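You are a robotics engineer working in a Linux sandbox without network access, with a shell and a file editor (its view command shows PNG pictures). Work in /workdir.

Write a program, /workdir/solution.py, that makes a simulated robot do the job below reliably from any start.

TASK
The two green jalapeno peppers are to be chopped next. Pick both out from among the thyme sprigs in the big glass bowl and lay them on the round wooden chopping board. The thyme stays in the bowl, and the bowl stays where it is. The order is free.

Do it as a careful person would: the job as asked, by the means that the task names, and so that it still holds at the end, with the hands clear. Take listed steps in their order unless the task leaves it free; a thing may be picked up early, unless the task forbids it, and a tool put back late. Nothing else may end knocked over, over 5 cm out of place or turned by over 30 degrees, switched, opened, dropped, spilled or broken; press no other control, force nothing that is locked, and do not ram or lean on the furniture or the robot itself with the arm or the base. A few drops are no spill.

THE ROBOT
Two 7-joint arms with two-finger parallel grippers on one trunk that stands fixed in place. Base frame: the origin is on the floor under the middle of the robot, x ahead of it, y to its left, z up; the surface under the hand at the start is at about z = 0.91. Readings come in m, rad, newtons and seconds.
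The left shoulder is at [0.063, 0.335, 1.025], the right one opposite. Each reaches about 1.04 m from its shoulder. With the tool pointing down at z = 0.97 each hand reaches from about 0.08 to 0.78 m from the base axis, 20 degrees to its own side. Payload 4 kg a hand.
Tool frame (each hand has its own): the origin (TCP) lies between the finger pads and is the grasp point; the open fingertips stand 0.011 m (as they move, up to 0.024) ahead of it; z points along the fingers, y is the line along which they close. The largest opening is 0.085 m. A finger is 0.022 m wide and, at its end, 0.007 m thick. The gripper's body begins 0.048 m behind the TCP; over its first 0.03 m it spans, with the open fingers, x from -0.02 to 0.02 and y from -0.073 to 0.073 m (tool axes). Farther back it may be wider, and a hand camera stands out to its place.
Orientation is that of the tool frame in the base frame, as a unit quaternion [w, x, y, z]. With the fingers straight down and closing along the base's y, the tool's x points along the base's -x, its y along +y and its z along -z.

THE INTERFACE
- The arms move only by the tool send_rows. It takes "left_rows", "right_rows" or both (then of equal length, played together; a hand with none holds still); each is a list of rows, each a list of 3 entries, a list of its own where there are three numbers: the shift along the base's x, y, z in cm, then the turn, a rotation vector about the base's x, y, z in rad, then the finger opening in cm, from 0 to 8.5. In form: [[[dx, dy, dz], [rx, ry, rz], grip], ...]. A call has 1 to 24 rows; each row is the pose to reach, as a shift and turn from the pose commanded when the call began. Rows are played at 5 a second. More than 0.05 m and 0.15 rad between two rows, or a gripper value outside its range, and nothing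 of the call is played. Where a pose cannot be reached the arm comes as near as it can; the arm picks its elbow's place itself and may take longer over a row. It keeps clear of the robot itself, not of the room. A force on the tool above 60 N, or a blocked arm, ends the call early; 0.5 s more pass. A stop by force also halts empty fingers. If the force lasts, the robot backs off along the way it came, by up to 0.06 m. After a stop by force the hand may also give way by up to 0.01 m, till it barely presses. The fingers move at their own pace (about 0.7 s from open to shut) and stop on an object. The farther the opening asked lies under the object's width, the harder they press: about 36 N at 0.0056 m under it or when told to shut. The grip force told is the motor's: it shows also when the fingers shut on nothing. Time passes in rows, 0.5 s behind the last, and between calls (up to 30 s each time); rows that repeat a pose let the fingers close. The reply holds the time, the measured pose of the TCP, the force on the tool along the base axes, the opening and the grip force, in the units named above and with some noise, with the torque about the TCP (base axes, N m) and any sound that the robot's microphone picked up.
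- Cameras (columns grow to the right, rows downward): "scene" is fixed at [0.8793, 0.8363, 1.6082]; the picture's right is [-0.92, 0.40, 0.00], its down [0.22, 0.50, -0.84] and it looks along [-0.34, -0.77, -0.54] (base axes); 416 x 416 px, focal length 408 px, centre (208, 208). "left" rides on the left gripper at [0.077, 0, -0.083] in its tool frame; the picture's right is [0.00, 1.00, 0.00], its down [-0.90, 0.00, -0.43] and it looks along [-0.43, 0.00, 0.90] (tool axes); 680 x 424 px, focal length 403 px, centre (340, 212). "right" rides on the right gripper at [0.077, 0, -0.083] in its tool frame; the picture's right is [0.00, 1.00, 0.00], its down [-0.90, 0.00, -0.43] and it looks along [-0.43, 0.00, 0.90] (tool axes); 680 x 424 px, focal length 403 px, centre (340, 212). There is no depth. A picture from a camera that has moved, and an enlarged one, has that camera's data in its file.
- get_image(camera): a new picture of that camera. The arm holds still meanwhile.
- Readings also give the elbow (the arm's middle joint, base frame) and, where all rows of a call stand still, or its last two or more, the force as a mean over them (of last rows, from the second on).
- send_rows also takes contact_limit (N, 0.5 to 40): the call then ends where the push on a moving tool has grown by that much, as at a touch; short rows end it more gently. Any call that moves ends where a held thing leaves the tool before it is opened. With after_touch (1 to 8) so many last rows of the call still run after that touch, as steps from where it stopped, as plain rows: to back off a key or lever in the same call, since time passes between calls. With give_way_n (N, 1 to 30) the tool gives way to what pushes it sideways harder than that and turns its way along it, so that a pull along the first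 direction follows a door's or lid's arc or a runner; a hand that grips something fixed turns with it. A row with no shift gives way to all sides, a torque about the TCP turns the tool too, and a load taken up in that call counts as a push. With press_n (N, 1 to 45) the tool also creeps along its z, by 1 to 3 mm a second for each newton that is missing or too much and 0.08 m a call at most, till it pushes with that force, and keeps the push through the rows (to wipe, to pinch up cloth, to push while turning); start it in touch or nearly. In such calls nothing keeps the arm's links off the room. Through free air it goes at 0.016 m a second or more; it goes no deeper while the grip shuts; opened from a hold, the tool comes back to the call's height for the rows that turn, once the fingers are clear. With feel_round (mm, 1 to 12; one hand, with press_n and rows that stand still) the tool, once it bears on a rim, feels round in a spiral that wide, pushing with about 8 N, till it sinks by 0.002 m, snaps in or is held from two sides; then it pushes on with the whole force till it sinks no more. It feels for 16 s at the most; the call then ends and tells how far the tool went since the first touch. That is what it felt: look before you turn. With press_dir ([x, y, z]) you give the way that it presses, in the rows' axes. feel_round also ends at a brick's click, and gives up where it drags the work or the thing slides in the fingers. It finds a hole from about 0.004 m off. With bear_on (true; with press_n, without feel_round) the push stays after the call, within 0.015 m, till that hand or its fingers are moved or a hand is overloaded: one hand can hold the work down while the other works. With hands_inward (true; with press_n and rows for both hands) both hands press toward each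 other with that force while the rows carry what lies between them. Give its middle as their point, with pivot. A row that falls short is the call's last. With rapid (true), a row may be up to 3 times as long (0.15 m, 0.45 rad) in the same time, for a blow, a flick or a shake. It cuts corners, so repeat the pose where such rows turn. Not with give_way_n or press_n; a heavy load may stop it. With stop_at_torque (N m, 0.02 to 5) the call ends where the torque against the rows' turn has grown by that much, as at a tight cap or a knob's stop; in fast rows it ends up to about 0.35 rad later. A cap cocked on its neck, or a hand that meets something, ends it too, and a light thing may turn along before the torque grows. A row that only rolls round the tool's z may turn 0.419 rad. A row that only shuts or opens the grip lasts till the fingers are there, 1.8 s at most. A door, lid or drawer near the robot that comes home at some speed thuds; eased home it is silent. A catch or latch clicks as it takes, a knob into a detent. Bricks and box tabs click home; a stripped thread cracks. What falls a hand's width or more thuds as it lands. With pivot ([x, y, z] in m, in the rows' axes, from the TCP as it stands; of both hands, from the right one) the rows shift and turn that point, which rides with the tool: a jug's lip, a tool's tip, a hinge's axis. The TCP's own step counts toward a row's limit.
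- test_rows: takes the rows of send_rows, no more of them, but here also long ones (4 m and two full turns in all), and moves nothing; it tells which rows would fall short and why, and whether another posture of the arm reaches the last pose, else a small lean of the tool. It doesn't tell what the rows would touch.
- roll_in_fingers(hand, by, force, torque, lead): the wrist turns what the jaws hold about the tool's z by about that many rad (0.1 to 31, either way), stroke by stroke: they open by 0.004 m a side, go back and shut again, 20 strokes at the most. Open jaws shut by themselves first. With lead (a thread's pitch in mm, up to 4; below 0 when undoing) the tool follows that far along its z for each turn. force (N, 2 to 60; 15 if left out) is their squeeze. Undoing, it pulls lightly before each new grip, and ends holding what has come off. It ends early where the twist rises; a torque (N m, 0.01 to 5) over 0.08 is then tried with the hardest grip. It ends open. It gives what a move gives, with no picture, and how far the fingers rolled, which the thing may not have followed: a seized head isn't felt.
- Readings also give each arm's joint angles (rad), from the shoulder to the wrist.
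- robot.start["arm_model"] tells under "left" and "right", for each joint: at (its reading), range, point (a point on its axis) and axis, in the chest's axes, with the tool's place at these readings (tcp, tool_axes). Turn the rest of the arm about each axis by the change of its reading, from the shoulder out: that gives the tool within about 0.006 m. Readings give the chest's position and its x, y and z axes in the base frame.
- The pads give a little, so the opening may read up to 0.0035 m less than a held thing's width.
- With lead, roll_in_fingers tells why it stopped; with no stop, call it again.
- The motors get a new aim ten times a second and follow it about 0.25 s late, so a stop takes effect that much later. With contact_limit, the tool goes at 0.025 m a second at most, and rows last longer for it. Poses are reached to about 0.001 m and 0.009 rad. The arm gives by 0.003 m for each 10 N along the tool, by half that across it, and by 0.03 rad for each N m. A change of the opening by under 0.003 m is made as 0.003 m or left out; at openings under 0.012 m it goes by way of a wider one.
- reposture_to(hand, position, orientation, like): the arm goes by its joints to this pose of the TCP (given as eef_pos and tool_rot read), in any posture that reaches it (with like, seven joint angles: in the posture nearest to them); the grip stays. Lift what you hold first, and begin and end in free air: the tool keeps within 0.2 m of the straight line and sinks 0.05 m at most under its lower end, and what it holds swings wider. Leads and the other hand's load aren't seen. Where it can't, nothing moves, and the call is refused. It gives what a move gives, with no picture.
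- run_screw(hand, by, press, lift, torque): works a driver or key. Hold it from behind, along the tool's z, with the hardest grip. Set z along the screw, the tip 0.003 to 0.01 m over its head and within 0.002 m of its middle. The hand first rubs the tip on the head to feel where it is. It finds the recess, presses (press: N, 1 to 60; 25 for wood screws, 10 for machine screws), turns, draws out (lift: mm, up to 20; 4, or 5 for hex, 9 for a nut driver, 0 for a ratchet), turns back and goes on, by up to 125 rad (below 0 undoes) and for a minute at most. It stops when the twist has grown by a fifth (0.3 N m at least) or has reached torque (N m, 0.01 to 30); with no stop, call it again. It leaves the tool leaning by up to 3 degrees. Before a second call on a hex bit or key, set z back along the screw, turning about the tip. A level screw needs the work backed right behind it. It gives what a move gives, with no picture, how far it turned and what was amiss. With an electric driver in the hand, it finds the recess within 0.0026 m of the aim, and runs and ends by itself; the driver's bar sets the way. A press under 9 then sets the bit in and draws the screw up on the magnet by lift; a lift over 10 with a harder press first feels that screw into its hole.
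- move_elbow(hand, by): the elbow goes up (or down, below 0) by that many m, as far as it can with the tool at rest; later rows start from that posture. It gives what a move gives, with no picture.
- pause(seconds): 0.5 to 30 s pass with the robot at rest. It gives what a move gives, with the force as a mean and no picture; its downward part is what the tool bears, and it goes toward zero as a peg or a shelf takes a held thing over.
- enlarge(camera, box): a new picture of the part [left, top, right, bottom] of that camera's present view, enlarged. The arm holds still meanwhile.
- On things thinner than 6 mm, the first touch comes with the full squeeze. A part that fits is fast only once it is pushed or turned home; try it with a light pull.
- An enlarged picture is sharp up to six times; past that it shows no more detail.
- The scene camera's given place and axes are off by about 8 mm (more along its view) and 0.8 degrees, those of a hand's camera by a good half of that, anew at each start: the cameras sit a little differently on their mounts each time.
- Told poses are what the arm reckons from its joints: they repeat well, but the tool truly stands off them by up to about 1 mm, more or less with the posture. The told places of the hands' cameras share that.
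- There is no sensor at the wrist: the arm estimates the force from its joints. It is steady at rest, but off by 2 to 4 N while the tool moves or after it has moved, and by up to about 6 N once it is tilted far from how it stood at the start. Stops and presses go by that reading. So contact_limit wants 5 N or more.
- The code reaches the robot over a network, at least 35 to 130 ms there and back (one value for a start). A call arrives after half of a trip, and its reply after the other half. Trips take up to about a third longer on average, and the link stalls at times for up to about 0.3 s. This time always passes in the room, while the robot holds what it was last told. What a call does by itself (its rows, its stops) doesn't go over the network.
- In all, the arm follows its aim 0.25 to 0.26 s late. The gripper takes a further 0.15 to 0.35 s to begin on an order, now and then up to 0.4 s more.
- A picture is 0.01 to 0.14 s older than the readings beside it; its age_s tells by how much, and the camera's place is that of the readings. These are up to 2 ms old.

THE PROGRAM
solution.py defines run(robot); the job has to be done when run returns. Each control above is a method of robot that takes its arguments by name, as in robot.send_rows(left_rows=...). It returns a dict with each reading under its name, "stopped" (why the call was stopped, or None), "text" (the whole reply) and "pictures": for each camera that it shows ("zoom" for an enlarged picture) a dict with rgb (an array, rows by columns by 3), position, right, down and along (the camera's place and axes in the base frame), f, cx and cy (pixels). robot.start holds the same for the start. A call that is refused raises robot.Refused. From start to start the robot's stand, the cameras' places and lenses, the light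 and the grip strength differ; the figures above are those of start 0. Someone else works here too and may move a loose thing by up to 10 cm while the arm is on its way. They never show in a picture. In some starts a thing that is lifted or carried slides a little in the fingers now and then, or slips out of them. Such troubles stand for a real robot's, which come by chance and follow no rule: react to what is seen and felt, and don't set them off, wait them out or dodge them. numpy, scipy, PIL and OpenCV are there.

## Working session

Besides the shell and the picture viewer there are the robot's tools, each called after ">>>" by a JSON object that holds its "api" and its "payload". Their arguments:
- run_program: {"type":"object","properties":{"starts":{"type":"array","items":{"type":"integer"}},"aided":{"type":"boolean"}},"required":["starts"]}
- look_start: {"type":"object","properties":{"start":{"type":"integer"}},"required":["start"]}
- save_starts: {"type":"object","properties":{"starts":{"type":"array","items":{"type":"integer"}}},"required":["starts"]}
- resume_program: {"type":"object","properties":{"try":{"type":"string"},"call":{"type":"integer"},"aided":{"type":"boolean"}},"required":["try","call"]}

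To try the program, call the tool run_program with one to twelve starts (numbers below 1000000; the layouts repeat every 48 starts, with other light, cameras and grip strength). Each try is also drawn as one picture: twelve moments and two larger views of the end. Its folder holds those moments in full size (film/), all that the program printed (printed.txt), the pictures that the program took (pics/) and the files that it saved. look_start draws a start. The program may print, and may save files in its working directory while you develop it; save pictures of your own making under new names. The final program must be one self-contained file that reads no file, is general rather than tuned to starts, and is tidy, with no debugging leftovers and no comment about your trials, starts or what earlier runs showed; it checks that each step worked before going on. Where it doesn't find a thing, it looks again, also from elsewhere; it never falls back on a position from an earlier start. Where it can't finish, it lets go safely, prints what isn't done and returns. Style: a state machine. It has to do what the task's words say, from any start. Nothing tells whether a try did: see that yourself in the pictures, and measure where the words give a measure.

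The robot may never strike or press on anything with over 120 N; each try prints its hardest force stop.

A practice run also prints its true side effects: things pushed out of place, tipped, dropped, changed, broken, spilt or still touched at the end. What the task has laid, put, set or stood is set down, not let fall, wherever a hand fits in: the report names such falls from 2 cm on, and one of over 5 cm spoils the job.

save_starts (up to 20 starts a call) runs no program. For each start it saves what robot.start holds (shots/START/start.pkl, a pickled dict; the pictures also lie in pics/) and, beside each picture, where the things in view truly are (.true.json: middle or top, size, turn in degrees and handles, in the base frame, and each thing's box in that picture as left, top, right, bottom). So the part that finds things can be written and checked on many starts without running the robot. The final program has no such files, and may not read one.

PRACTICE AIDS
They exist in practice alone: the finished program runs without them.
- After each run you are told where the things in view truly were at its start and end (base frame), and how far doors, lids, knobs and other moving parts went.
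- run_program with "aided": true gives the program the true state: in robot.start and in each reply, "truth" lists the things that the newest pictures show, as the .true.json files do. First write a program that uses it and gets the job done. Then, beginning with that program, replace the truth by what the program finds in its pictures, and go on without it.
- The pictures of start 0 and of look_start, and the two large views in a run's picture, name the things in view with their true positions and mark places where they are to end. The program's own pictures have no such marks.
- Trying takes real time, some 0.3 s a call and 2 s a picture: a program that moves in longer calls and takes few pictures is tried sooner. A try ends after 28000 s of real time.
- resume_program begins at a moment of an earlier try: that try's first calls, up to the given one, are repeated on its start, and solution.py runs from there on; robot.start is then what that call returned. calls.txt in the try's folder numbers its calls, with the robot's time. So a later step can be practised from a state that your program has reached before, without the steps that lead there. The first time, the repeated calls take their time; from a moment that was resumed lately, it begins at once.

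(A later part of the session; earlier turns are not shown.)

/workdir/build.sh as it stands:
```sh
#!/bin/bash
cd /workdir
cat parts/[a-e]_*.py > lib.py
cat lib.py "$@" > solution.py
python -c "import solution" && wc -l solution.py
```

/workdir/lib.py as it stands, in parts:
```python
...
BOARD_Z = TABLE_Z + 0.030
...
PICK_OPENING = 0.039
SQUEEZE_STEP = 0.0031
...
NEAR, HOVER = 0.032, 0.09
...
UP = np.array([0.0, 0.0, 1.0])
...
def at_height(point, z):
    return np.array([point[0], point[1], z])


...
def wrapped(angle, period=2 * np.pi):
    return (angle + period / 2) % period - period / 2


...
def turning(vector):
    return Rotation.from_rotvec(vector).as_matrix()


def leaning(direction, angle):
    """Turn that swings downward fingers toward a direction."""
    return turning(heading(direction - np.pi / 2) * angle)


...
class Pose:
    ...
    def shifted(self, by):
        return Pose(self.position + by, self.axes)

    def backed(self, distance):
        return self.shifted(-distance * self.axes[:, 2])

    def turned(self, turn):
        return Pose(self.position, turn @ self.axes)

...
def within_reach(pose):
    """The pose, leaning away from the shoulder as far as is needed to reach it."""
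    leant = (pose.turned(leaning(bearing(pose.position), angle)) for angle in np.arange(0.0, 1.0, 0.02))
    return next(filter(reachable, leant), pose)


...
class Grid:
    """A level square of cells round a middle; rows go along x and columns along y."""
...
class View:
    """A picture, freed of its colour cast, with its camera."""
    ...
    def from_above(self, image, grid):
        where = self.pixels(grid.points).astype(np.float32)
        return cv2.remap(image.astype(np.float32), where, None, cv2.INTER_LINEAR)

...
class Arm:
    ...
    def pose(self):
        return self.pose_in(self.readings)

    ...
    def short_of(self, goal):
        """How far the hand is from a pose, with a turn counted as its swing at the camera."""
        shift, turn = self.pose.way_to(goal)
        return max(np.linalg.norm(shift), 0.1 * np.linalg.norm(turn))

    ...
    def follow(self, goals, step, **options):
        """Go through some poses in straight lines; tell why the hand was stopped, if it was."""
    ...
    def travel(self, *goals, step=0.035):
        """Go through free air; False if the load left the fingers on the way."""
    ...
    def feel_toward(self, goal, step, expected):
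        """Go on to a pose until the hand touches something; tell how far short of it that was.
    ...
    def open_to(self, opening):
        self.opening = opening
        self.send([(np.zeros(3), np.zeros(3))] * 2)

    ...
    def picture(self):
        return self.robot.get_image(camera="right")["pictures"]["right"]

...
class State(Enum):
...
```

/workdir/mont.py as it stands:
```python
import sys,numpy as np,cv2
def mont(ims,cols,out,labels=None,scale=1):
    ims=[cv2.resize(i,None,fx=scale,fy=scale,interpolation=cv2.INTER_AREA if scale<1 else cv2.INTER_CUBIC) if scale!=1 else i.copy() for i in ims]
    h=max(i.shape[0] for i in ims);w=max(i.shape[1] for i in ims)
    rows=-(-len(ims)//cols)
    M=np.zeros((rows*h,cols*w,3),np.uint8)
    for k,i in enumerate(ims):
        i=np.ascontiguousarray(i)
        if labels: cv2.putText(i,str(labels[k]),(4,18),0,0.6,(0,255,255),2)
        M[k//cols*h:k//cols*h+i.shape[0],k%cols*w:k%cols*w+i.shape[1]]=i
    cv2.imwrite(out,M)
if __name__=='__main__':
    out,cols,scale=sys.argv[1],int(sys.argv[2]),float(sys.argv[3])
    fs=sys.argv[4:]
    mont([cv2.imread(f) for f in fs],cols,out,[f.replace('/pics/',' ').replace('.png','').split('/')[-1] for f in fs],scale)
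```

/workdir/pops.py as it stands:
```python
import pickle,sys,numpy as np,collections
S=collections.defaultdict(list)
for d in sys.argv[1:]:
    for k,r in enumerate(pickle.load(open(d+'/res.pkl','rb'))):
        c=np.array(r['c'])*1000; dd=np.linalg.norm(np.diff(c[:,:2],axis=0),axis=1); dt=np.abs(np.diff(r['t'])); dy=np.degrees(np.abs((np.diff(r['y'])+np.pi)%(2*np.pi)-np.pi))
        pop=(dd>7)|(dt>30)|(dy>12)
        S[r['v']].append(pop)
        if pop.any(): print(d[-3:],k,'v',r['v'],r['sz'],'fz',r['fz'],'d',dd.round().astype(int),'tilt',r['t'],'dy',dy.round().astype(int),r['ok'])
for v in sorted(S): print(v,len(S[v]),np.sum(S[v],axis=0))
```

>>> {"api": "run_program", "payload": {"starts": [8,18,23,28], "aided": true}}

```text
start 8: the program ran to its end; ended at 2839 s after 1339 calls; force stops 0; side effects: jalapeno is still touched; picture: runs/015_start8/film.png
truly, at the start (base frame, m): jalapeno pepper middle [0.707, -0.18, 0.931], turned -78.0 degrees; round chopping board middle [0.586, 0.2, 0.925], turned -155.0 degrees; jalapeno pepper middle [0.651, -0.179, 0.93], turned -19.0 degrees; peeled onion middle [0.472, 0.113, 0.966], turned -89.0 degrees; green onion trimming middle [0.41, 0.006, 0.912], turned -55.0 degrees; garlic chip middle [0.556, 0.116, 0.942], turned -72.0 degrees; onion peel middle [0.522, -0.491, 0.965], turned 88.0 degrees; onion peel middle [0.505, -0.468, 0.958], turned -18.0 degrees; onion peel middle [0.49, -0.461, 0.93], turned -90.0 degrees; onion peel middle [0.512, -0.473, 0.938], turned -49.0 degrees; onion peel middle [0.519, -0.498, 0.93], turned 6.0 degrees; scrap tub middle [0.525, -0.465, 0.952], turned -90.0 degrees; onion peel middle [0.543, -0.487, 0.949], turned 20.0 degrees; onion peel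 middle [0.52, -0.459, 0.934], turned -17.0 degrees; onion peel middle [0.554, -0.471, 0.933], turned -86.0 degrees; dishwasher program dial middle [0.333, 0.25, 0.777], turned to 0.0 degrees (shut 0.0, open 240.0)
truly, at the end (base frame, m): jalapeno pepper middle [0.707, -0.181, 0.931], turned -78.0 degrees; round chopping board middle [0.587, 0.2, 0.925], turned -155.0 degrees; jalapeno pepper middle [0.602, 0.075, 0.952], turned 49.0 degrees; garlic chip middle [0.556, 0.116, 0.942], turned -72.0 degrees; peeled onion middle [0.472, 0.113, 0.966], turned -89.0 degrees; green onion trimming middle [0.41, 0.006, 0.912], turned -55.0 degrees; thyme sprig middle [0.704, -0.1, 0.932], turned 4.0 degrees; thyme sprig middle [0.719, -0.115, 0.942], turned 1.0 degrees; thyme sprig middle [0.718, -0.12, 0.93], turned 1.0 degrees; glass mixing bowl middle [0.689, -0.148, 0.96], turned -90.0 degrees; thyme sprig middle [0.726, -0.132, 0.943], turned -4.0 degrees; thyme sprig middle [0.722, -0.152, 0.943], turned -14.0 degrees; corn cob middle [0.87, 0.068, 0.934], turned -113.0 degrees; silicone spatula middle [0.425, 0.5, 0.916], turned 70.0 degrees; dishwasher program dial middle [0.333, 0.25, 0.777], turned to 0.0 degrees (shut 0.0, open 240.0); footed amber bowl middle [0.994, -0.024, 0.953], turned -90.0 degrees
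truly, parts that move: dishwasher program dial turns from 0 (shut) to 240 (open) degrees: 0 at the start, 0 to 0 on the way, 0 at the end
   ! grip ['stopped:stopped in row 2 (right hand): the held thing left the tool; the commanded pose is now the']
choose(BOWL c0.2 r7) grip(13N) carry t=2839

start 18: the program ran to its end; ended at 2508 s after 1333 calls; force stops 0; side effects: jalapeno is still touched; picture: runs/015_start18/film.png
truly, at the start (base frame, m): jalapeno pepper middle [0.707, -0.18, 0.931], turned -78.0 degrees; round chopping board middle [0.586, 0.2, 0.925], turned -155.0 degrees; jalapeno pepper middle [0.651, -0.179, 0.93], turned -19.0 degrees; peeled onion middle [0.472, 0.113, 0.966], turned -89.0 degrees; green onion trimming middle [0.41, 0.006, 0.912], turned -55.0 degrees; garlic chip middle [0.556, 0.116, 0.942], turned -72.0 degrees; onion peel middle [0.505, -0.468, 0.958], turned -18.0 degrees; dishwasher program dial middle [0.333, 0.25, 0.777], turned to 0.0 degrees (shut 0.0, open 240.0); onion peel middle [0.491, -0.461, 0.93], turned -90.0 degrees; scrap tub middle [0.525, -0.465, 0.952], turned -90.0 degrees; green onion trimming middle [0.513, -0.446, 0.916], turned -10.0 degrees; onion peel middle [0.52, -0.459, 0.934], turned -17.0 degrees; onion peel middle [0.512, -0.473, 0.938], turned -49.0 degrees; onion peel middle [0.522, -0.491, 0.965], turned 89.0 degrees; dishwasher start button middle [0.342, -0.03, 0.771], slid to -0.0 (shut 0.0, open 0.002); onion peel middle [0.543, -0.487, 0.949], turned 20.0 degrees
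truly, at the end (base frame, m): jalapeno pepper middle [0.707, -0.18, 0.931], turned -78.0 degrees; round chopping board middle [0.587, 0.2, 0.925], turned -155.0 degrees; jalapeno pepper middle [0.54, 0.062, 0.953], turned -10.0 degrees; garlic chip middle [0.557, 0.117, 0.942], turned -70.0 degrees; peeled onion middle [0.472, 0.113, 0.966], turned -89.0 degrees; green onion trimming middle [0.41, 0.006, 0.912], turned -55.0 degrees; thyme sprig middle [0.704, -0.099, 0.932], turned 4.0 degrees; glass mixing bowl middle [0.689, -0.148, 0.96], turned -90.0 degrees; thyme sprig middle [0.719, -0.115, 0.942], turned 1.0 degrees; thyme sprig middle [0.718, -0.12, 0.93], turned 1.0 degrees; thyme sprig middle [0.726, -0.132, 0.943], turned -4.0 degrees; thyme sprig middle [0.727, -0.14, 0.932], turned -3.0 degrees; thyme sprig middle [0.722, -0.152, 0.943], turned -14.0 degrees; thyme sprig middle [0.731, -0.154, 0.933], turned -10.0 degrees; corn cob middle [0.87, 0.068, 0.934], turned -113.0 degrees; silicone spatula middle [0.425, 0.5, 0.916], turned 70.0 degrees
truly, parts that move: dishwasher program dial turns from 0 (shut) to 240 (open) degrees: 0 at the start, 0 to 0 on the way, 0 at the end; dishwasher start button slides from 0 (shut) to 2 (open) mm: -0 at the start, -0 to -0 on the way, -0 at the end
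choose(BOWL c0.2 r7) grip(14N) carry t=2508

start 23: the program ran to its end; ended at 2947 s after 1333 calls; force stops 0; side effects: board is still touched; jalapeno is still touched; picture: runs/015_start23/film.png
truly, at the start (base frame, m): jalapeno pepper middle [0.707, -0.18, 0.931], turned -78.0 degrees; round chopping board middle [0.586, 0.2, 0.925], turned -155.0 degrees; jalapeno pepper middle [0.651, -0.179, 0.93], turned -19.0 degrees; peeled onion middle [0.472, 0.113, 0.966], turned -89.0 degrees; green onion trimming middle [0.41, 0.006, 0.912], turned -55.0 degrees; garlic chip middle [0.556, 0.116, 0.942], turned -72.0 degrees; dishwasher program dial middle [0.333, 0.25, 0.777], turned to 0.0 degrees (shut 0.0, open 240.0); dishwasher start button middle [0.342, -0.03, 0.771], slid to -0.0 (shut 0.0, open 0.002); onion peel middle [0.505, -0.468, 0.958], turned -18.0 degrees; onion peel middle [0.49, -0.461, 0.93], turned -90.0 degrees; scrap tub middle [0.525, -0.465, 0.952], turned -90.0 degrees; onion peel middle [0.52, -0.459, 0.934], turned -17.0 degrees; green onion trimming middle [0.513, -0.446, 0.916], turned -10.0 degrees; onion peel middle [0.522, -0.491, 0.965], turned 88.0 degrees; onion peel middle [0.512, -0.473, 0.938], turned -49.0 degrees
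truly, at the end (base frame, m): jalapeno pepper middle [0.707, -0.181, 0.931], turned -78.0 degrees; round chopping board middle [0.587, 0.2, 0.925], turned -155.0 degrees; jalapeno pepper middle [0.549, 0.048, 0.952], turned -8.0 degrees; garlic chip middle [0.556, 0.116, 0.942], turned -72.0 degrees; peeled onion middle [0.467, 0.111, 0.966], turned -87.0 degrees; green onion trimming middle [0.41, 0.006, 0.912], turned -55.0 degrees; thyme sprig middle [0.704, -0.1, 0.932], turned 4.0 degrees; glass mixing bowl middle [0.689, -0.148, 0.96], turned -90.0 degrees; thyme sprig middle [0.719, -0.115, 0.942], turned 1.0 degrees; thyme sprig middle [0.726, -0.132, 0.943], turned -4.0 degrees; thyme sprig middle [0.722, -0.152, 0.943], turned -14.0 degrees; thyme sprig middle [0.731, -0.154, 0.933], turned -10.0 degrees; corn cob middle [0.87, 0.068, 0.934], turned -113.0 degrees; silicone spatula middle [0.425, 0.5, 0.916], turned 70.0 degrees; dishwasher program dial middle [0.333, 0.25, 0.777], turned to 0.0 degrees (shut 0.0, open 240.0); salt shaker middle [0.55, 0.585, 0.954], turned -90.0 degrees
truly, parts that move: dishwasher program dial turns from 0 (shut) to 240 (open) degrees: 0 at the start, 0 to 0 on the way, 0 at the end; dishwasher start button slides from 0 (shut) to 2 (open) mm: -0 at the start, -0 to -0 on the way, -0 at the end
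choose(BOWL c0.2 r7) grip(11N) carry t=2947

start 28: the program ran to its end; ended at 3267 s after 1605 calls; force stops 0; side effects: onion peeled was pushed out of place; board is still touched; jalapeno is still touched; picture: runs/015_start28/film.png
truly, at the start (base frame, m): jalapeno pepper middle [0.707, -0.18, 0.931], turned -78.0 degrees; round chopping board middle [0.586, 0.2, 0.925], turned -155.0 degrees; jalapeno pepper middle [0.651, -0.179, 0.93], turned -19.0 degrees; peeled onion middle [0.472, 0.113, 0.966], turned -89.0 degrees; green onion trimming middle [0.41, 0.006, 0.912], turned -55.0 degrees; garlic chip middle [0.556, 0.116, 0.942], turned -72.0 degrees; onion peel middle [0.505, -0.468, 0.958], turned -18.0 degrees; onion peel middle [0.491, -0.461, 0.93], turned -90.0 degrees; scrap tub middle [0.525, -0.465, 0.952], turned -90.0 degrees; onion peel middle [0.52, -0.459, 0.934], turned -17.0 degrees; green onion trimming middle [0.513, -0.446, 0.916], turned -10.0 degrees; onion peel middle [0.512, -0.473, 0.938], turned -49.0 degrees; onion peel middle [0.522, -0.491, 0.965], turned 89.0 degrees; glass mixing bowl middle [0.689, -0.148, 0.96], turned -90.0 degrees; onion peel middle [0.543, -0.487, 0.949], turned 20.0 degrees; onion peel middle [0.554, -0.471, 0.933], turned -86.0 degrees
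truly, at the end (base frame, m): jalapeno pepper middle [0.538, 0.057, 0.953], turned -17.0 degrees; round chopping board middle [0.598, 0.217, 0.925], turned -152.0 degrees; jalapeno pepper middle [0.65, -0.172, 0.93], turned -15.0 degrees; garlic chip middle [0.571, 0.132, 0.942], turned -69.0 degrees; peeled onion middle [0.461, 0.142, 0.966], turned -30.0 degrees; green onion trimming middle [0.41, 0.006, 0.912], turned -55.0 degrees; glass mixing bowl middle [0.689, -0.148, 0.96], turned -90.0 degrees; thyme sprig middle [0.728, -0.151, 0.943], turned -17.0 degrees; corn cob middle [0.87, 0.068, 0.934], turned -113.0 degrees; silicone spatula middle [0.425, 0.5, 0.916], turned 70.0 degrees; dishwasher program dial middle [0.333, 0.25, 0.777], turned to 0.0 degrees (shut 0.0, open 240.0); salt shaker middle [0.55, 0.585, 0.954], turned -90.0 degrees; butter pat middle [0.684, 0.526, 0.923]; footed amber bowl middle [0.994, -0.023, 0.953], turned -90.0 degrees; white wine bottle middle [0.795, -0.325, 1.058], turned -160.0 degrees
truly, parts that move: dishwasher program dial turns from 0 (shut) to 240 (open) degrees: 0 at the start, 0 to 0 on the way, 0 at the end
stopped in row 7 (right hand): the held thing left the tool; the commanded pose is now the']
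   ! carry ['stopped:stopped in row 14 (right hand): the held thing left the tool; the commanded pose is now th']
   ! carry ['stopped:stopped in row 24 (right hand): the held thing left the tool; the commanded pose is now th']
   ! carry ['stopped:stopped in row 15 (right hand): the held thing left the tool; the commanded pose is now th']
   ! carry ['stopped:stopped in row 7 (right hand): the held thing left the tool; the commanded pose is now the']
   ! carry ['stopped:stopped in row 8 (right hand): the held thing left the tool; the commanded pose is now the']
   ! carry ['stopped:stopped in row 13 (right hand): the held thing left the tool; the commanded pose is now th']
   ! carry ['stopped:stopped in row 12 (right hand): the held thing left the tool; the commanded pose is now th']
   ! carry ['stopped:stopped in row 15 (right hand): the held thing left the tool; the commanded pose is now th']
   ! carry ['stopped:stopped in row 15 (right hand): the held thing left the tool; the commanded pose is now th']
   ! carry ['stopped:stopped in row 18 (right hand): the held thing left the tool; the commanded pose is now th']
   ! carry ['stopped:stopped in row 8 (right hand): the held thing left the tool; the commanded pose is now the']
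   ! carry ['stopped:stopped in row 7 (right hand): the held thing left the tool; the commanded pose is now the']
   ! carry ['stopped:stopped in row 7 (right hand): the held thing left the tool; the commanded pose is now the']
   ! carry ['stopped:stopped in row 7 (right hand): the held thing left the tool; the commanded pose is now the']
   ! carry ['stopped:stopped in row 8 (right hand): the held thing left the tool; the commanded pose is now the']
   ! carry ['stopped:stopped in row 6 (right hand): the held thing left the tool; the commanded pose is now the']
   ! carry ['stopped:stopped in row 8 (right hand): the held thing left the tool; the commanded pose is now the']
   ! carry ['stopped:stopped in row 8 (right hand): the held thing left the tool; the commanded pose is now the']
   ! carry ['stopped:stopped in row 12 (right hand): the held thing left the tool; the commanded pose is now th']
choose(BOWL c2.7 r-4) grip(0N)[something was in the fingers' way] choose(BOWL c3.0 r-4) grip(0N)[something was in the fingers' way] choose(BOWL c2.7 r-3) grip(0N)[something was in the fingers' way] choose(BOWL c1.8 r0) grip(5N) carry t=3267
```

```bash
cd /workdir && cat > popmap2.py <<'E'
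import pickle,sys,numpy as np,cv2
ims={s:np.full((500,500,3),255,np.uint8) for s in (0.099,0.094)}
px=lambda r:(int(400+r[1]*2000),int(130+r[0]*2000))
for im in ims.values():
    cv2.circle(im,px((0,0)),456,(0,0,0),1)
    for a in np.radians([-155,-65,25]): cv2.line(im,px((0,0)),px((.228*np.cos(a),.228*np.sin(a))),(200,200,200),1)
for d in sys.argv[1:]:
    R=pickle.load(open(d+'/res.pkl','rb'));n=0
    for k,r in enumerate(R):
        c=np.array(r['c']); dd=np.linalg.norm(np.diff(c[:,:2],axis=0),axis=1)*1000; dt=np.abs(np.diff(r['t'])); dy=np.degrees(np.abs((np.diff(r['y'])+np.pi)%(2*np.pi)-np.pi))
        pop=((dd>7)|(dt>30)|(dy>12))
        h=np.array([np.cos(r['y'][0]),np.sin(r['y'][0])]); rel=(c[0]-r['board'])[:2]+0.012*h
        if r['ok']<2: continue
        n+=1
        cv2.circle(ims[r['sz']],px(rel),4 if pop.any() else 2,(0,0,255) if pop.any() else (200,150,0),-1)
        if pop.any(): cv2.line(ims[r['sz']],px(rel-.02*h),px(rel+.02*h),(0,0,255),1); print(d[-3:],k,r['sz'],np.round(rel*1000),'brg %.0f yaw %.0f'%(np.degrees(np.arctan2(rel[1],rel[0])),np.degrees(r['y'][0])),'z',c[0,2],'fz',r['fz'],'d',dd.round().astype(int),'tilt',r['t'],'dy',dy.round().astype(int))
    print(d,len(R),n)
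cv2.imwrite('v/a.png',np.hstack(list(ims.values())))
E
python popmap2.py runs/015_* | tail -70
```

```text
t18 2 0.099 [  26. -141.] brg -80 yaw 7 z 0.955 fz 5.9 d [33  1] tilt [38, 88, 83] dy [5 1]
t18 46 0.099 [ -23. -141.] brg -99 yaw -57 z 0.961 fz 6.6 d [31  0] tilt [36, 36, 36] dy [7 0]
t18 61 0.099 [ -43. -139.] brg -107 yaw -67 z 0.954 fz 7.2 d [16  0] tilt [37, 3, 3] dy [3 0]
t18 213 0.099 [ -48. -146.] brg -108 yaw -68 z 0.956 fz 6.3 d [8 0] tilt [38, 58, 58] dy [6 0]
runs/015_start18 260 260
runs/015_start23 260 260
runs/015_start28 260 20
rt8 1 0.099 [  23. -116.] brg -79 yaw 36 z 0.953 fz 3.8 d [76  1] tilt [39, 36, 36] dy [75  0]
rt8 15 0.099 [  36. -124.] brg -74 yaw 56 z 0.954 fz 5.0 d [74  1] tilt [36, 169, 167] dy [29  0]
rt8 16 0.099 [ -20. -138.] brg -98 yaw 68 z 0.955 fz 12.7 d [11  0] tilt [168, 167, 167] dy [12  0]
rt8 189 0.099 [  19. -108.] brg -80 yaw 67 z 0.954 fz 2.4 d [17  0] tilt [167, 157, 158] dy [3 0]
runs/015_start8 260 260
```

View /workdir/v/a.png

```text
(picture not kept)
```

```bash
cd /workdir && python - <<'E'
import pickle,numpy as np
for s in (8,18,23):
    R=pickle.load(open(f'runs/015_start{s}/res.pkl','rb'));out=[]
    for k,r in enumerate(R):
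        c=np.array(r['c']);h=np.array([np.cos(r['y'][0]),np.sin(r['y'][0])]); rel=(c[0]-r['board'])[:2]+0.012*h
        b=np.degrees(np.arctan2(rel[1],rel[0]));d=np.linalg.norm(c[2,:2]-c[0,:2])*1000
        if b>-81: out.append('%d:(%.0f,%.0f) y%.0f t%d f%.0f d%.0f'%(k,*rel*1000,np.degrees(r['y'][0]),r['t'][0],r['fz'],d))
    print(s,len(out),' | '.join(out[:26]))
E
```

```text
8 73 1:(23,-116) y36 t39 f4 d77 | 2:(32,-110) y57 t43 f6 d1 | 7:(22,-137) y-21 t37 f6 d3 | 15:(36,-124) y56 t36 f5 d73 | 18:(28,-123) y41 t151 f9 d1 | 21:(41,-128) y56 t160 f4 d0 | 23:(29,-111) y34 t157 f5 d0 | 27:(35,-110) y44 t126 f4 d6 | 32:(36,-106) y49 t147 f7 d6 | 38:(28,-117) y19 t152 f1 d1 | 39:(50,-126) y49 t160 f2 d1 | 41:(36,-121) y58 t161 f4 d1 | 43:(47,-121) y53 t158 f4 d1 | 51:(21,-126) y-7 t150 f3 d4 | 54:(18,-107) y54 t159 f4 d1 | 62:(29,-120) y42 t163 f5 d1 | 64:(31,-113) y28 t164 f4 d1 | 67:(42,-125) y64 t149 f4 d3 | 73:(20,-108) y62 t158 f5 d2 | 75:(27,-112) y29 t151 f6 d4 | 84:(26,-132) y71 t160 f2 d0 | 87:(44,-118) y48 t167 f4 d3 | 88:(32,-97) y58 t155 f3 d1 | 98:(41,-120) y67 t161 f5 d1 | 101:(35,-117) y47 t166 f3 d1 | 103:(39,-117) y70 t156 f5 d0
18 30 2:(26,-141) y7 t38 f6 d32 | 20:(46,-141) y51 t78 f4 d6 | 21:(29,-129) y59 t38 f6 d1 | 28:(25,-154) y-24 t36 f7 d1 | 38:(36,-129) y66 t38 f6 d1 | 65:(26,-156) y65 t34 f6 d1 | 66:(30,-137) y11 t36 f7 d0 | 67:(50,-150) y59 t34 f6 d0 | 71:(24,-146) y-4 t37 f7 d1 | 82:(40,-154) y63 t38 f6 d0 | 90:(22,-125) y29 t36 f6 d1 | 91:(39,-140) y61 t29 f7 d1 | 103:(20,-126) y48 t36 f4 d0 | 119:(30,-132) y61 t36 f8 d1 | 122:(40,-146) y52 t32 f6 d1 | 133:(18,-112) y24 t38 f3 d0 | 151:(22,-119) y21 t36 f4 d1 | 152:(23,-127) y30 t37 f4 d1 | 185:(35,-142) y55 t38 f4 d1 | 195:(25,-139) y66 t38 f2 d0 | 201:(30,-149) y37 t35 f4 d1 | 204:(45,-138) y53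 t35 f6 d0 | 216:(24,-142) y55 t55 f4 d1 | 227:(41,-150) y65 t54 f2 d2 | 229:(39,-144) y13 t57 f3 d2 | 235:(23,-139) y51 t55 f1 d1
23 12 53:(49,-142) y37 t32 f3 d1 | 57:(51,-146) y54 t32 f2 d1 | 65:(45,-155) y65 t33 f4 d1 | 70:(53,-151) y59 t32 f4 d1 | 80:(50,-148) y57 t33 f3 d1 | 90:(51,-148) y59 t31 f3 d1 | 124:(50,-150) y63 t32 f4 d1 | 125:(51,-146) y52 t31 f3 d2 | 135:(53,-144) y51 t32 f3 d1 | 151:(47,-142) y32 t31 f3 d1 | 167:(50,-143) y42 t31 f3 d1 | 172:(52,-146) y53 t32 f5 d1
```

```bash
cd /workdir && cat > sc/hot.py <<'E'

def _scenario(job, spy, line):
    arm = job.arm
    rng = np.random.default_rng(int(abs(spy.start['right_eef_pos'][0]) * 1e4 + abs(spy.start['right_eef_pos'][1]) * 1e4)); res = []
    def tr(sz=None):
        js = [u for u in arm.readings['truth'] if 'jala' in u['name']]
        u = min(js, key=lambda u: np.linalg.norm(np.array(u['centre']) - arm.pose.position)) if sz is None else [u for u in js if u['size'][0] == sz][0]
        return u['size'][0], np.array(u['centre']), np.radians(u['yaw']), u['tilt']
    def lay():
        home = job.laying
        arm.travel(within_reach(home.backed(NEAR)), home.shifted(UP * 0.018), step=0.015); arm.picture()
        sz, c, yh, _ = tr(); off = arm.pose.position - c; shut = arm.opening
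        board = np.array([u for u in spy.start['truth'] if 'board' in u['name']][0]['centre'])
        y00 = np.radians(-19); G = job.grasp.pose.axes
        def over(c, y): return within_reach(Pose(at_height(c + turning(UP * (y - yh)) @ off, home.position[2]), turning(UP * (np.radians(45) + wrapped(y - np.radians(45), np.pi) - y00)) @ G))
        y2 = yh
        for k in range(80):
            v = k % 4
            rel = np.array([(0.026, -0.066, 0), (0.075, -0.065, 0)][v // 2]) + np.r_[rng.uniform(-0.006, 0.006, 2), 0]
            y = np.radians(61) + rng.uniform(-0.12, 0.12)
            if abs(wrapped(y2 - np.radians(45))) > np.pi / 2: y -= np.pi
            goal = over(board + rel, y); goal = within_reach(goal.turned(leaning(np.radians(61), rng.uniform(-0.05, 0.15))))
            arm.follow([arm.pose.shifted(UP * 0.02), goal.shifted(UP * 0.02), goal.shifted(UP * 0.008)], 0.04)
            arm.feel_toward(goal.shifted(-UP * 0.014), 0.0016, 0.019)
            _, c0, y0, t0 = tr(sz); fz = arm.readings['right_wrist_force'][2]; f = arm.grip_force
            arm.open_to(arm.opening + 1.5 * SQUEEZE_STEP if v % 2 == 0 else PICK_OPENING)
            _, c1, y1, t1 = tr(sz)
            arm.open_to(PICK_OPENING)
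            _, c2, y2, t2 = tr(sz)
            res.append(dict(v=v, sz=sz, fz=fz, c=[c0, c1, c2], y=[y0, y1, y2], t=[t0, t1, t2], ok=f, board=board))
            _pk.dump(res, open('res.pkl', 'wb')); del spy.log[60:]
            if c2[2] < 0.945: break
            p = over(c2, y2)
            arm.follow([within_reach(arm.pose.backed(NEAR + 0.01)), within_reach(p.backed(NEAR + 0.01)), p] if arm.short_of(p) > 0.02 else [arm.pose.shifted(UP * 0.003), p], 0.02)
            arm.open_to(shut)
        return State.END
    job.lay = lay
E
./build.sh parts/z_dev.py sc/hot.py
```

```text
1096 solution.py
```

>>> {"api": "run_program", "payload": {"starts": [30,22,27,19], "aided": true}}

```text
start 30: the program ran to its end; ended at 777 s after 511 calls; force stops 0; side effects: board is still touched; jalapeno is still touched; picture: runs/016_start30/film.png
truly, at the start (base frame, m): jalapeno pepper middle [0.757, -0.23, 0.931], turned -78.0 degrees; round chopping board middle [0.636, 0.15, 0.925], turned -155.0 degrees; jalapeno pepper middle [0.701, -0.229, 0.93], turned -19.0 degrees; peeled onion middle [0.522, 0.063, 0.966], turned -89.0 degrees; green onion trimming middle [0.46, -0.044, 0.912], turned -55.0 degrees; garlic chip middle [0.606, 0.066, 0.942], turned -72.0 degrees; onion peel middle [0.555, -0.518, 0.958], turned -18.0 degrees; dishwasher program dial middle [0.383, 0.2, 0.777], turned to 0.0 degrees (shut 0.0, open 240.0); onion peel middle [0.54, -0.511, 0.93], turned -90.0 degrees; glass mixing bowl middle [0.739, -0.198, 0.96], turned -90.0 degrees; green onion trimming middle [0.563, -0.496, 0.916], turned -10.0 degrees; onion peel middle [0.57, -0.509, 0.934], turned -17.0 degrees; scrap tub middle [0.575, -0.515, 0.952],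 turned -90.0 degrees; onion peel middle [0.562, -0.523, 0.938], turned -49.0 degrees; onion peel middle [0.572, -0.541, 0.965], turned 88.0 degrees; dishwasher start button middle [0.392, -0.08, 0.771], slid to -0.0 (shut 0.0, open 0.002)
truly, at the end (base frame, m): jalapeno pepper middle [0.757, -0.23, 0.931], turned -78.0 degrees; round chopping board middle [0.637, 0.15, 0.925], turned -155.0 degrees; jalapeno pepper middle [0.709, 0.087, 0.952], turned 57.0 degrees; garlic chip middle [0.589, 0.065, 0.942], turned -86.0 degrees; peeled onion middle [0.522, 0.063, 0.966], turned -89.0 degrees; corn cob middle [0.92, 0.018, 0.934], turned -113.0 degrees; thyme sprig middle [0.754, -0.15, 0.932], turned 4.0 degrees; thyme sprig middle [0.769, -0.165, 0.942], turned 1.0 degrees; thyme sprig middle [0.768, -0.17, 0.93], turned 1.0 degrees; thyme sprig middle [0.776, -0.182, 0.943], turned -4.0 degrees; green onion trimming middle [0.46, -0.044, 0.912], turned -55.0 degrees; glass mixing bowl middle [0.739, -0.198, 0.96], turned -90.0 degrees; thyme sprig middle [0.777, -0.19, 0.932], turned -3.0 degrees; thyme sprig middle [0.772, -0.202, 0.943], turned -15.0 degrees; silicone spatula middle [0.475, 0.45, 0.916], turned 70.0 degrees; shrimp middle [0.963, 0.339, 0.924], turned -149.0 degrees
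truly, parts that move: dishwasher program dial turns from 0 (shut) to 240 (open) degrees: 0 at the start, 0 to 0 on the way, 0 at the end; dishwasher start button slides from 0 (shut) to 2 (open) mm: -0 at the start, -0 to -0 on the way, -0 at the end
choose(BOWL c0.2 r7) grip(9N) carry t=777

start 22: the program ran to its end; ended at 780 s after 510 calls; force stops 0; side effects: jalapeno is still touched; picture: runs/016_start22/film.png
truly, at the start (base frame, m): jalapeno pepper middle [0.757, -0.13, 0.931], turned -78.0 degrees; round chopping board middle [0.636, 0.25, 0.925], turned -155.0 degrees; jalapeno pepper middle [0.701, -0.129, 0.93], turned -19.0 degrees; peeled onion middle [0.522, 0.163, 0.966], turned -89.0 degrees; green onion trimming middle [0.46, 0.056, 0.912], turned -55.0 degrees; onion peel middle [0.555, -0.418, 0.958], turned -18.0 degrees; onion peel middle [0.541, -0.411, 0.93], turned -90.0 degrees; scrap tub middle [0.575, -0.415, 0.952], turned -90.0 degrees; onion peel middle [0.57, -0.409, 0.934], turned -17.0 degrees; onion peel middle [0.572, -0.441, 0.965], turned 89.0 degrees; green onion trimming middle [0.563, -0.396, 0.916], turned -10.0 degrees; onion peel middle [0.562, -0.423, 0.938], turned -49.0 degrees; onion peel middle [0.593, -0.437, 0.949], turned 20.0 degrees; garlic chip middle [0.606, 0.166, 0.942], turned -72.0 degrees; onion peel middle [0.569, -0.448, 0.93], turned 6.0 degrees; glass mixing bowl middle [0.739, -0.098, 0.96], turned -90.0 degrees
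truly, at the end (base frame, m): jalapeno pepper middle [0.757, -0.13, 0.931], turned -78.0 degrees; round chopping board middle [0.636, 0.25, 0.925], turned -155.0 degrees; jalapeno pepper middle [0.707, 0.185, 0.953], turned 56.0 degrees; garlic chip middle [0.606, 0.166, 0.942], turned -72.0 degrees; peeled onion middle [0.522, 0.163, 0.966], turned -89.0 degrees; corn cob middle [0.92, 0.118, 0.934], turned -113.0 degrees; thyme sprig middle [0.754, -0.05, 0.932], turned 4.0 degrees; thyme sprig middle [0.769, -0.065, 0.942], turned 1.0 degrees; thyme sprig middle [0.768, -0.07, 0.93], turned 1.0 degrees; thyme sprig middle [0.776, -0.082, 0.943], turned -4.0 degrees; green onion trimming middle [0.46, 0.056, 0.912], turned -55.0 degrees; glass mixing bowl middle [0.739, -0.098, 0.96], turned -90.0 degrees; thyme sprig middle [0.777, -0.089, 0.932], turned -3.0 degrees; thyme sprig middle [0.772, -0.102, 0.943], turned -14.0 degrees; thyme sprig middle [0.781, -0.104, 0.933], turned -10.0 degrees; silicone spatula middle [0.475, 0.55, 0.916], turned 70.0 degrees
truly, parts that move: dishwasher power button slides from 0 (shut) to 2 (open) mm: -0 at the start, -0 to -0 on the way, -0 at the end; dishwasher program dial turns from 0 (shut) to 240 (open) degrees: 0 at the start, 0 to 0 on the way, 0 at the end
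   ! grip ['stopped:stopped in row 2 (right hand): the held thing left the tool; the commanded pose is now the']
choose(BOWL c0.5 r7) grip(14N) carry t=780

start 27: the program ran to its end; ended at 794 s after 511 calls; force stops 0; side effects: jalapeno is still touched; picture: runs/016_start27/film.png
truly, at the start (base frame, m): jalapeno pepper middle [0.757, -0.13, 0.931], turned -78.0 degrees; round chopping board middle [0.636, 0.25, 0.925], turned -155.0 degrees; jalapeno pepper middle [0.701, -0.129, 0.93], turned -19.0 degrees; peeled onion middle [0.522, 0.163, 0.966], turned -89.0 degrees; green onion trimming middle [0.46, 0.056, 0.912], turned -55.0 degrees; garlic chip middle [0.606, 0.166, 0.942], turned -72.0 degrees; onion peel middle [0.555, -0.418, 0.958], turned -18.0 degrees; dishwasher program dial middle [0.383, 0.3, 0.777], turned to 0.0 degrees (shut 0.0, open 240.0); dishwasher start button middle [0.392, 0.02, 0.771], slid to -0.0 (shut 0.0, open 0.002); onion peel middle [0.54, -0.411, 0.93], turned -90.0 degrees; green onion trimming middle [0.563, -0.396, 0.916], turned -10.0 degrees; onion peel middle [0.57, -0.409, 0.934], turned -17.0 degrees; scrap tub middle [0.575, -0.415, 0.952], turned -90.0 degrees; onion peel middle [0.562, -0.423, 0.938], turned -49.0 degrees; onion peel middle [0.572, -0.441, 0.965], turned 88.0 degrees; glass mixing bowl middle [0.739, -0.098, 0.96], turned -90.0 degrees
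truly, at the end (base frame, m): jalapeno pepper middle [0.757, -0.131, 0.931], turned -77.0 degrees; round chopping board middle [0.636, 0.25, 0.925], turned -155.0 degrees; jalapeno pepper middle [0.718, 0.185, 0.952], turned 63.0 degrees; garlic chip middle [0.606, 0.166, 0.942], turned -72.0 degrees; peeled onion middle [0.522, 0.163, 0.966], turned -89.0 degrees; corn cob middle [0.92, 0.118, 0.934], turned -113.0 degrees; thyme sprig middle [0.754, -0.05, 0.932], turned 4.0 degrees; thyme sprig middle [0.769, -0.065, 0.942], turned 1.0 degrees; thyme sprig middle [0.768, -0.07, 0.93], turned 1.0 degrees; thyme sprig middle [0.776, -0.082, 0.943], turned -3.0 degrees; glass mixing bowl middle [0.739, -0.098, 0.96], turned -90.0 degrees; thyme sprig middle [0.777, -0.089, 0.931], turned -4.0 degrees; green onion trimming middle [0.46, 0.056, 0.912], turned -55.0 degrees; thyme sprig middle [0.772, -0.102, 0.943], turned -15.0 degrees; thyme sprig middle [0.781, -0.104, 0.933], turned -10.0 degrees; shrimp middle [0.899, 0.492, 0.926], turned 144.0 degrees
truly, parts that move: dishwasher program dial turns from 0 (shut) to 240 (open) degrees: 0 at the start, 0 to 0 on the way, 0 at the end; dishwasher start button slides from 0 (shut) to 2 (open) mm: -0 at the start, -0 to -0 on the way, -0 at the end; dishwasher power button slides from 0 (shut) to 2 (open) mm: -0 at the start, -0 to -0 on the way, -0 at the end
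   ! grip ['stopped:stopped in row 2 (right hand): the held thing left the tool; the commanded pose is now the']
choose(BOWL c0.5 r6) grip(14N) carry t=794

start 19: the program ran to its end; ended at 794 s after 510 calls; force stops 0; side effects: jalapeno is still touched; jalapeno pepper was let fall 5 cm into its place; picture: runs/016_start19/film.png
truly, at the start (base frame, m): jalapeno pepper middle [0.757, -0.18, 0.931], turned -78.0 degrees; round chopping board middle [0.636, 0.2, 0.925], turned -155.0 degrees; jalapeno pepper middle [0.701, -0.179, 0.93], turned -19.0 degrees; peeled onion middle [0.522, 0.113, 0.966], turned -89.0 degrees; green onion trimming middle [0.46, 0.006, 0.912], turned -55.0 degrees; onion peel middle [0.555, -0.468, 0.958], turned -18.0 degrees; onion peel middle [0.541, -0.461, 0.93], turned -90.0 degrees; garlic chip middle [0.606, 0.116, 0.942], turned -72.0 degrees; scrap tub middle [0.575, -0.465, 0.952], turned -90.0 degrees; onion peel middle [0.57, -0.459, 0.934], turned -17.0 degrees; green onion trimming middle [0.563, -0.446, 0.916], turned -10.0 degrees; onion peel middle [0.562, -0.473, 0.938], turned -49.0 degrees; onion peel middle [0.572, -0.491, 0.965], turned 89.0 degrees; onion peel middle [0.593, -0.487, 0.949], turned 20.0 degrees; onion peel middle [0.604, -0.471, 0.933], turned -86.0 degrees; onion peel middle [0.569, -0.498, 0.93], turned 6.0 degrees
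truly, at the end (base frame, m): jalapeno pepper middle [0.757, -0.18, 0.931], turned -78.0 degrees; round chopping board middle [0.636, 0.2, 0.925], turned -155.0 degrees; jalapeno pepper middle [0.719, 0.142, 0.952], turned 52.0 degrees; garlic chip middle [0.606, 0.116, 0.942], turned -72.0 degrees; peeled onion middle [0.522, 0.113, 0.966], turned -89.0 degrees; corn cob middle [0.92, 0.068, 0.934], turned -113.0 degrees; thyme sprig middle [0.754, -0.099, 0.932], turned 4.0 degrees; thyme sprig middle [0.769, -0.115, 0.942], turned 1.0 degrees; thyme sprig middle [0.776, -0.131, 0.943], turned -3.0 degrees; glass mixing bowl middle [0.739, -0.148, 0.96], turned -90.0 degrees; green onion trimming middle [0.46, 0.006, 0.912], turned -55.0 degrees; thyme sprig middle [0.772, -0.152, 0.943], turned -15.0 degrees; silicone spatula middle [0.475, 0.5, 0.916], turned 70.0 degrees; shrimp middle [0.962, 0.389, 0.924], turned -149.0 degrees; shrimp middle [0.936, 0.418, 0.929], turned -155.0 degrees; shrimp middle [0.899, 0.442, 0.926], turned 144.0 degrees
truly, parts that move: dishwasher power button slides from 0 (shut) to 2 (open) mm: -0 at the start, -0 to -0 on the way, -0 at the end; dishwasher program dial turns from 0 (shut) to 240 (open) degrees: 0 at the start, 0 to 0 on the way, 0 at the end; dishwasher start button slides from 0 (shut) to 2 (open) mm: -0 at the start, -0 to -0 on the way, -0 at the end
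choose(BOWL c0.3 r7) grip(11N) carry t=794
```

```bash
cd /workdir && python pops.py runs/016_* | tail -70
```

```text
t19 57 v 1 0.099 fz -0.1 d [67  1] tilt [35, 175, 176] dy [99  0] 9.7
t19 60 v 0 0.099 fz 0.6 d [62  0] tilt [152, 23, 23] dy [179   0] 12.7
t22 4 v 0 0.099 fz -1.2 d [16  0] tilt [38, 75, 76] dy [5 0] 11.8
t27 0 v 0 0.099 fz 2.6 d [ 4 16] tilt [36, 25, 10] dy [3 4] 13.7
t27 1 v 1 0.099 fz 1.3 d [9 0] tilt [11, 27, 27] dy [0 0] 17.0
t30 1 v 1 0.099 fz 0.2 d [62  5] tilt [33, 30, 17] dy [60  2] 11.1
0 80 [2 1]
1 80 [3 0]
2 80 [0 0]
3 80 [0 0]
```

```bash
cd /workdir && cat > specks.py <<'E'
import pickle,sys,glob,numpy as np,cv2
from lib import *
ims=[]
for d in ('runs/014_start30','runs/014_start24'):
  L=pickle.load(open(d+'/log.pkl','rb'))
  P=[r for t,r in L if t in('survey','verify') and r.get('pictures') and 'right_eef_pos' not in r]
  for r in (P[0],P[-1]):
    b=np.array([u for u in r['truth'] if 'board' in u['name']][0]['centre']);p=r['pictures']['right']
    V=View(p,np.ones(3));mid=at_height(b+[0.02,-0.09,0],BOARD_Z);g=Grid(mid,0.11,0.0005)
    ims.append(np.ascontiguousarray(V.from_above(V.rgb,g).astype(np.uint8)[...,::-1]))
L=pickle.load(open('runs/013_start30/log.pkl','rb'))
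a=cv2.resize(L[52][1]['pictures']['right']['rgb'][...,::-1],(707,441));b=cv2.resize(L[50][1]['pictures']['right']['rgb'][...,::-1],(707,441))
cv2.imwrite('v/a.png',np.vstack([np.hstack(ims[:2]+[b]),np.hstack(ims[2:]+[a])]))
E
python specks.py
```

```text
(no output)
```

View /workdir/v/a.png

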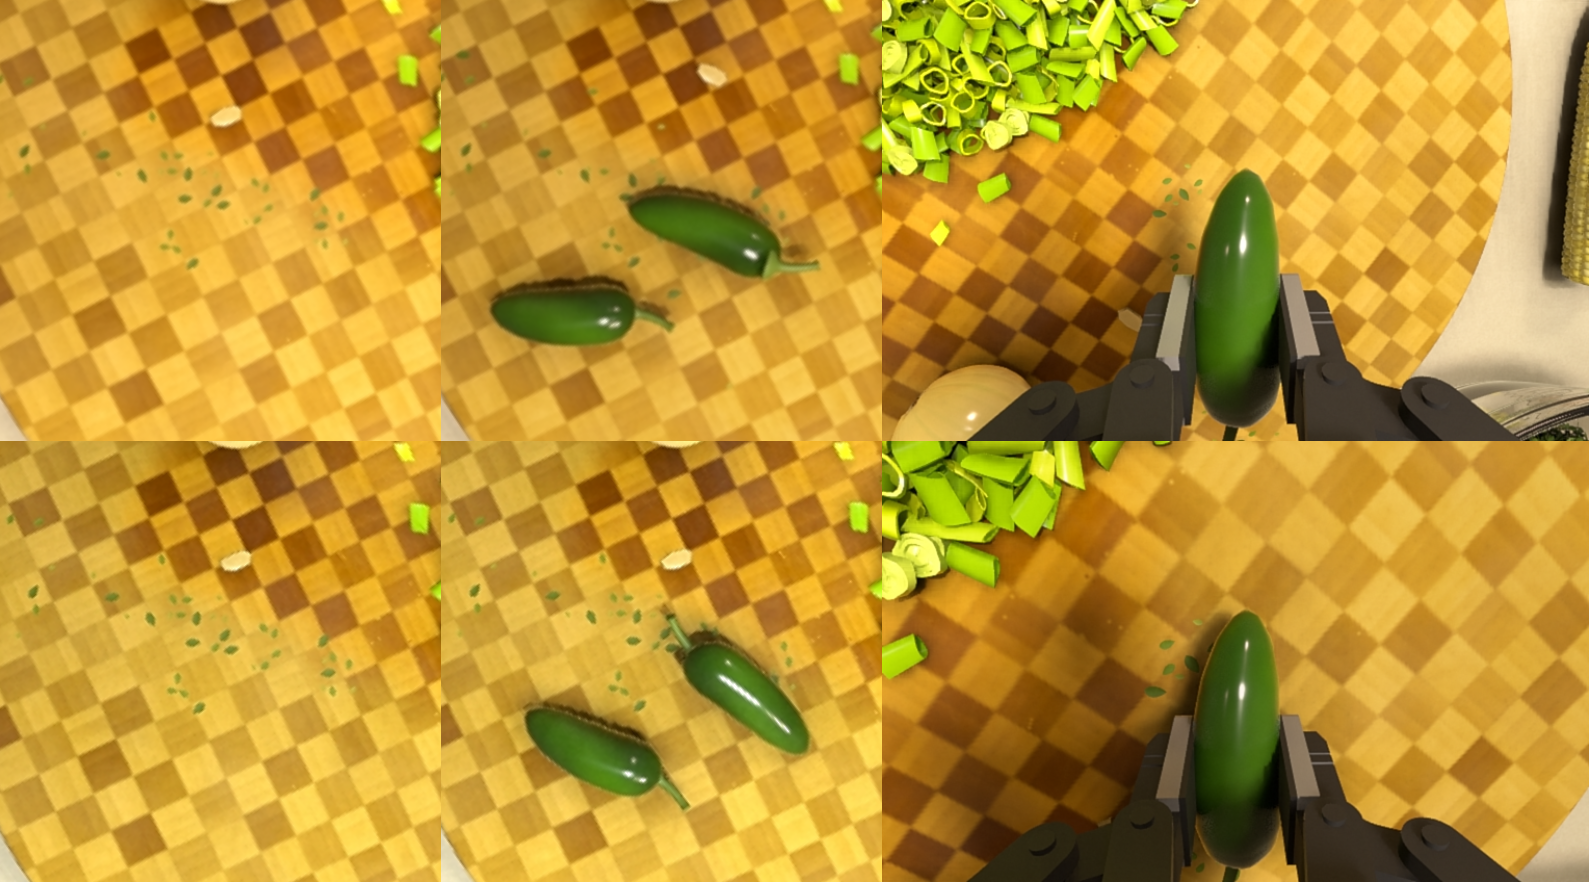

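```bash
cd /workdir && cat replay.py && cat data.py | head -40
```

```text
import pickle,sys,numpy as np,cv2,lib
from lib import *
from mont import mont
class Fake:
    class Refused(Exception):pass
    def __init__(s,d):
        s.L=pickle.load(open(d+'/log.pkl','rb'));s.start=s.L[0][1];s.i=0
    def __getattr__(s,n):
        def f(**k):
            s.i+=1;return s.L[s.i][1]
        return f
def draw(im,g,pts,c):
    for p in pts: cv2.circle(im,tuple(int(round(x)) for x in ((p-g.points[0,0])[:2]/g.cell)[::-1]),2,c,-1)
def top(v,g): return np.clip(v.from_above(v.rgb*(0.5+0.5*v.unhidden[...,None]),g),0,255).astype(np.uint8)[...,::-1].copy()
if __name__=='__main__':
  ims=[];lab=[]
  for d in sys.argv[1:]:
    R=Fake(d);job=Job(R);last={}
    lk=job.arm.look
    def look(*a,**k): last['v']=lk(*a,**k);return last['v']
    job.arm.look=look
    c=job.carry
    def carry():
        before=job.board_clutter.from_things;r=c();cl=job.board_clutter;g=Grid(job.board+[0,-.08,0],.16,.0008)
        for v,ft in((bv[0],before),(last['v'],cl.from_things)):
            im=top(v,g);m=(cl.grid.read(ft,g.points)<0).astype(np.uint8);cv2.drawContours(im,cv2.findContours(m,cv2.RETR_LIST,1)[0],-1,(255,0,0),1)
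            L=job.laying
            if L is not None: draw(im,g,L.to_base(FINGER_POINTS),(0,0,255));draw(im,g,L.to_base(lattice(np.linspace(-.06,.06,20),[0],[.015])),(255,0,255))
            ims.append(im);lab.append(d[5:]+' %d'%R.i)
        return r
    job.carry=carry;bv=[0];lb=job.look_at_board
    def lab_(): bv[0]=lb();return bv[0]
    job.look_at_board=lab_
    job.run()
  mont(ims,4,'v/a.png',lab)
import pickle,glob,numpy as np
def pics(pattern,tags=None,cam='right'):
    for d in sorted(glob.glob(pattern),key=lambda d:(d.split('_')[0],int(d.split('start')[1]))):
        try: L=pickle.load(open(d+'/log.pkl','rb'))
        except FileNotFoundError: continue
        st=None
        for tag,r in L:
            if 'right_eef_pos' in r: st=r
            if cam in r.get('pictures',{}) and (tags is None or tag in tags):
                yield d.split('/')[-1],tag,r['pictures'][cam],st,r.get('truth',[])
```

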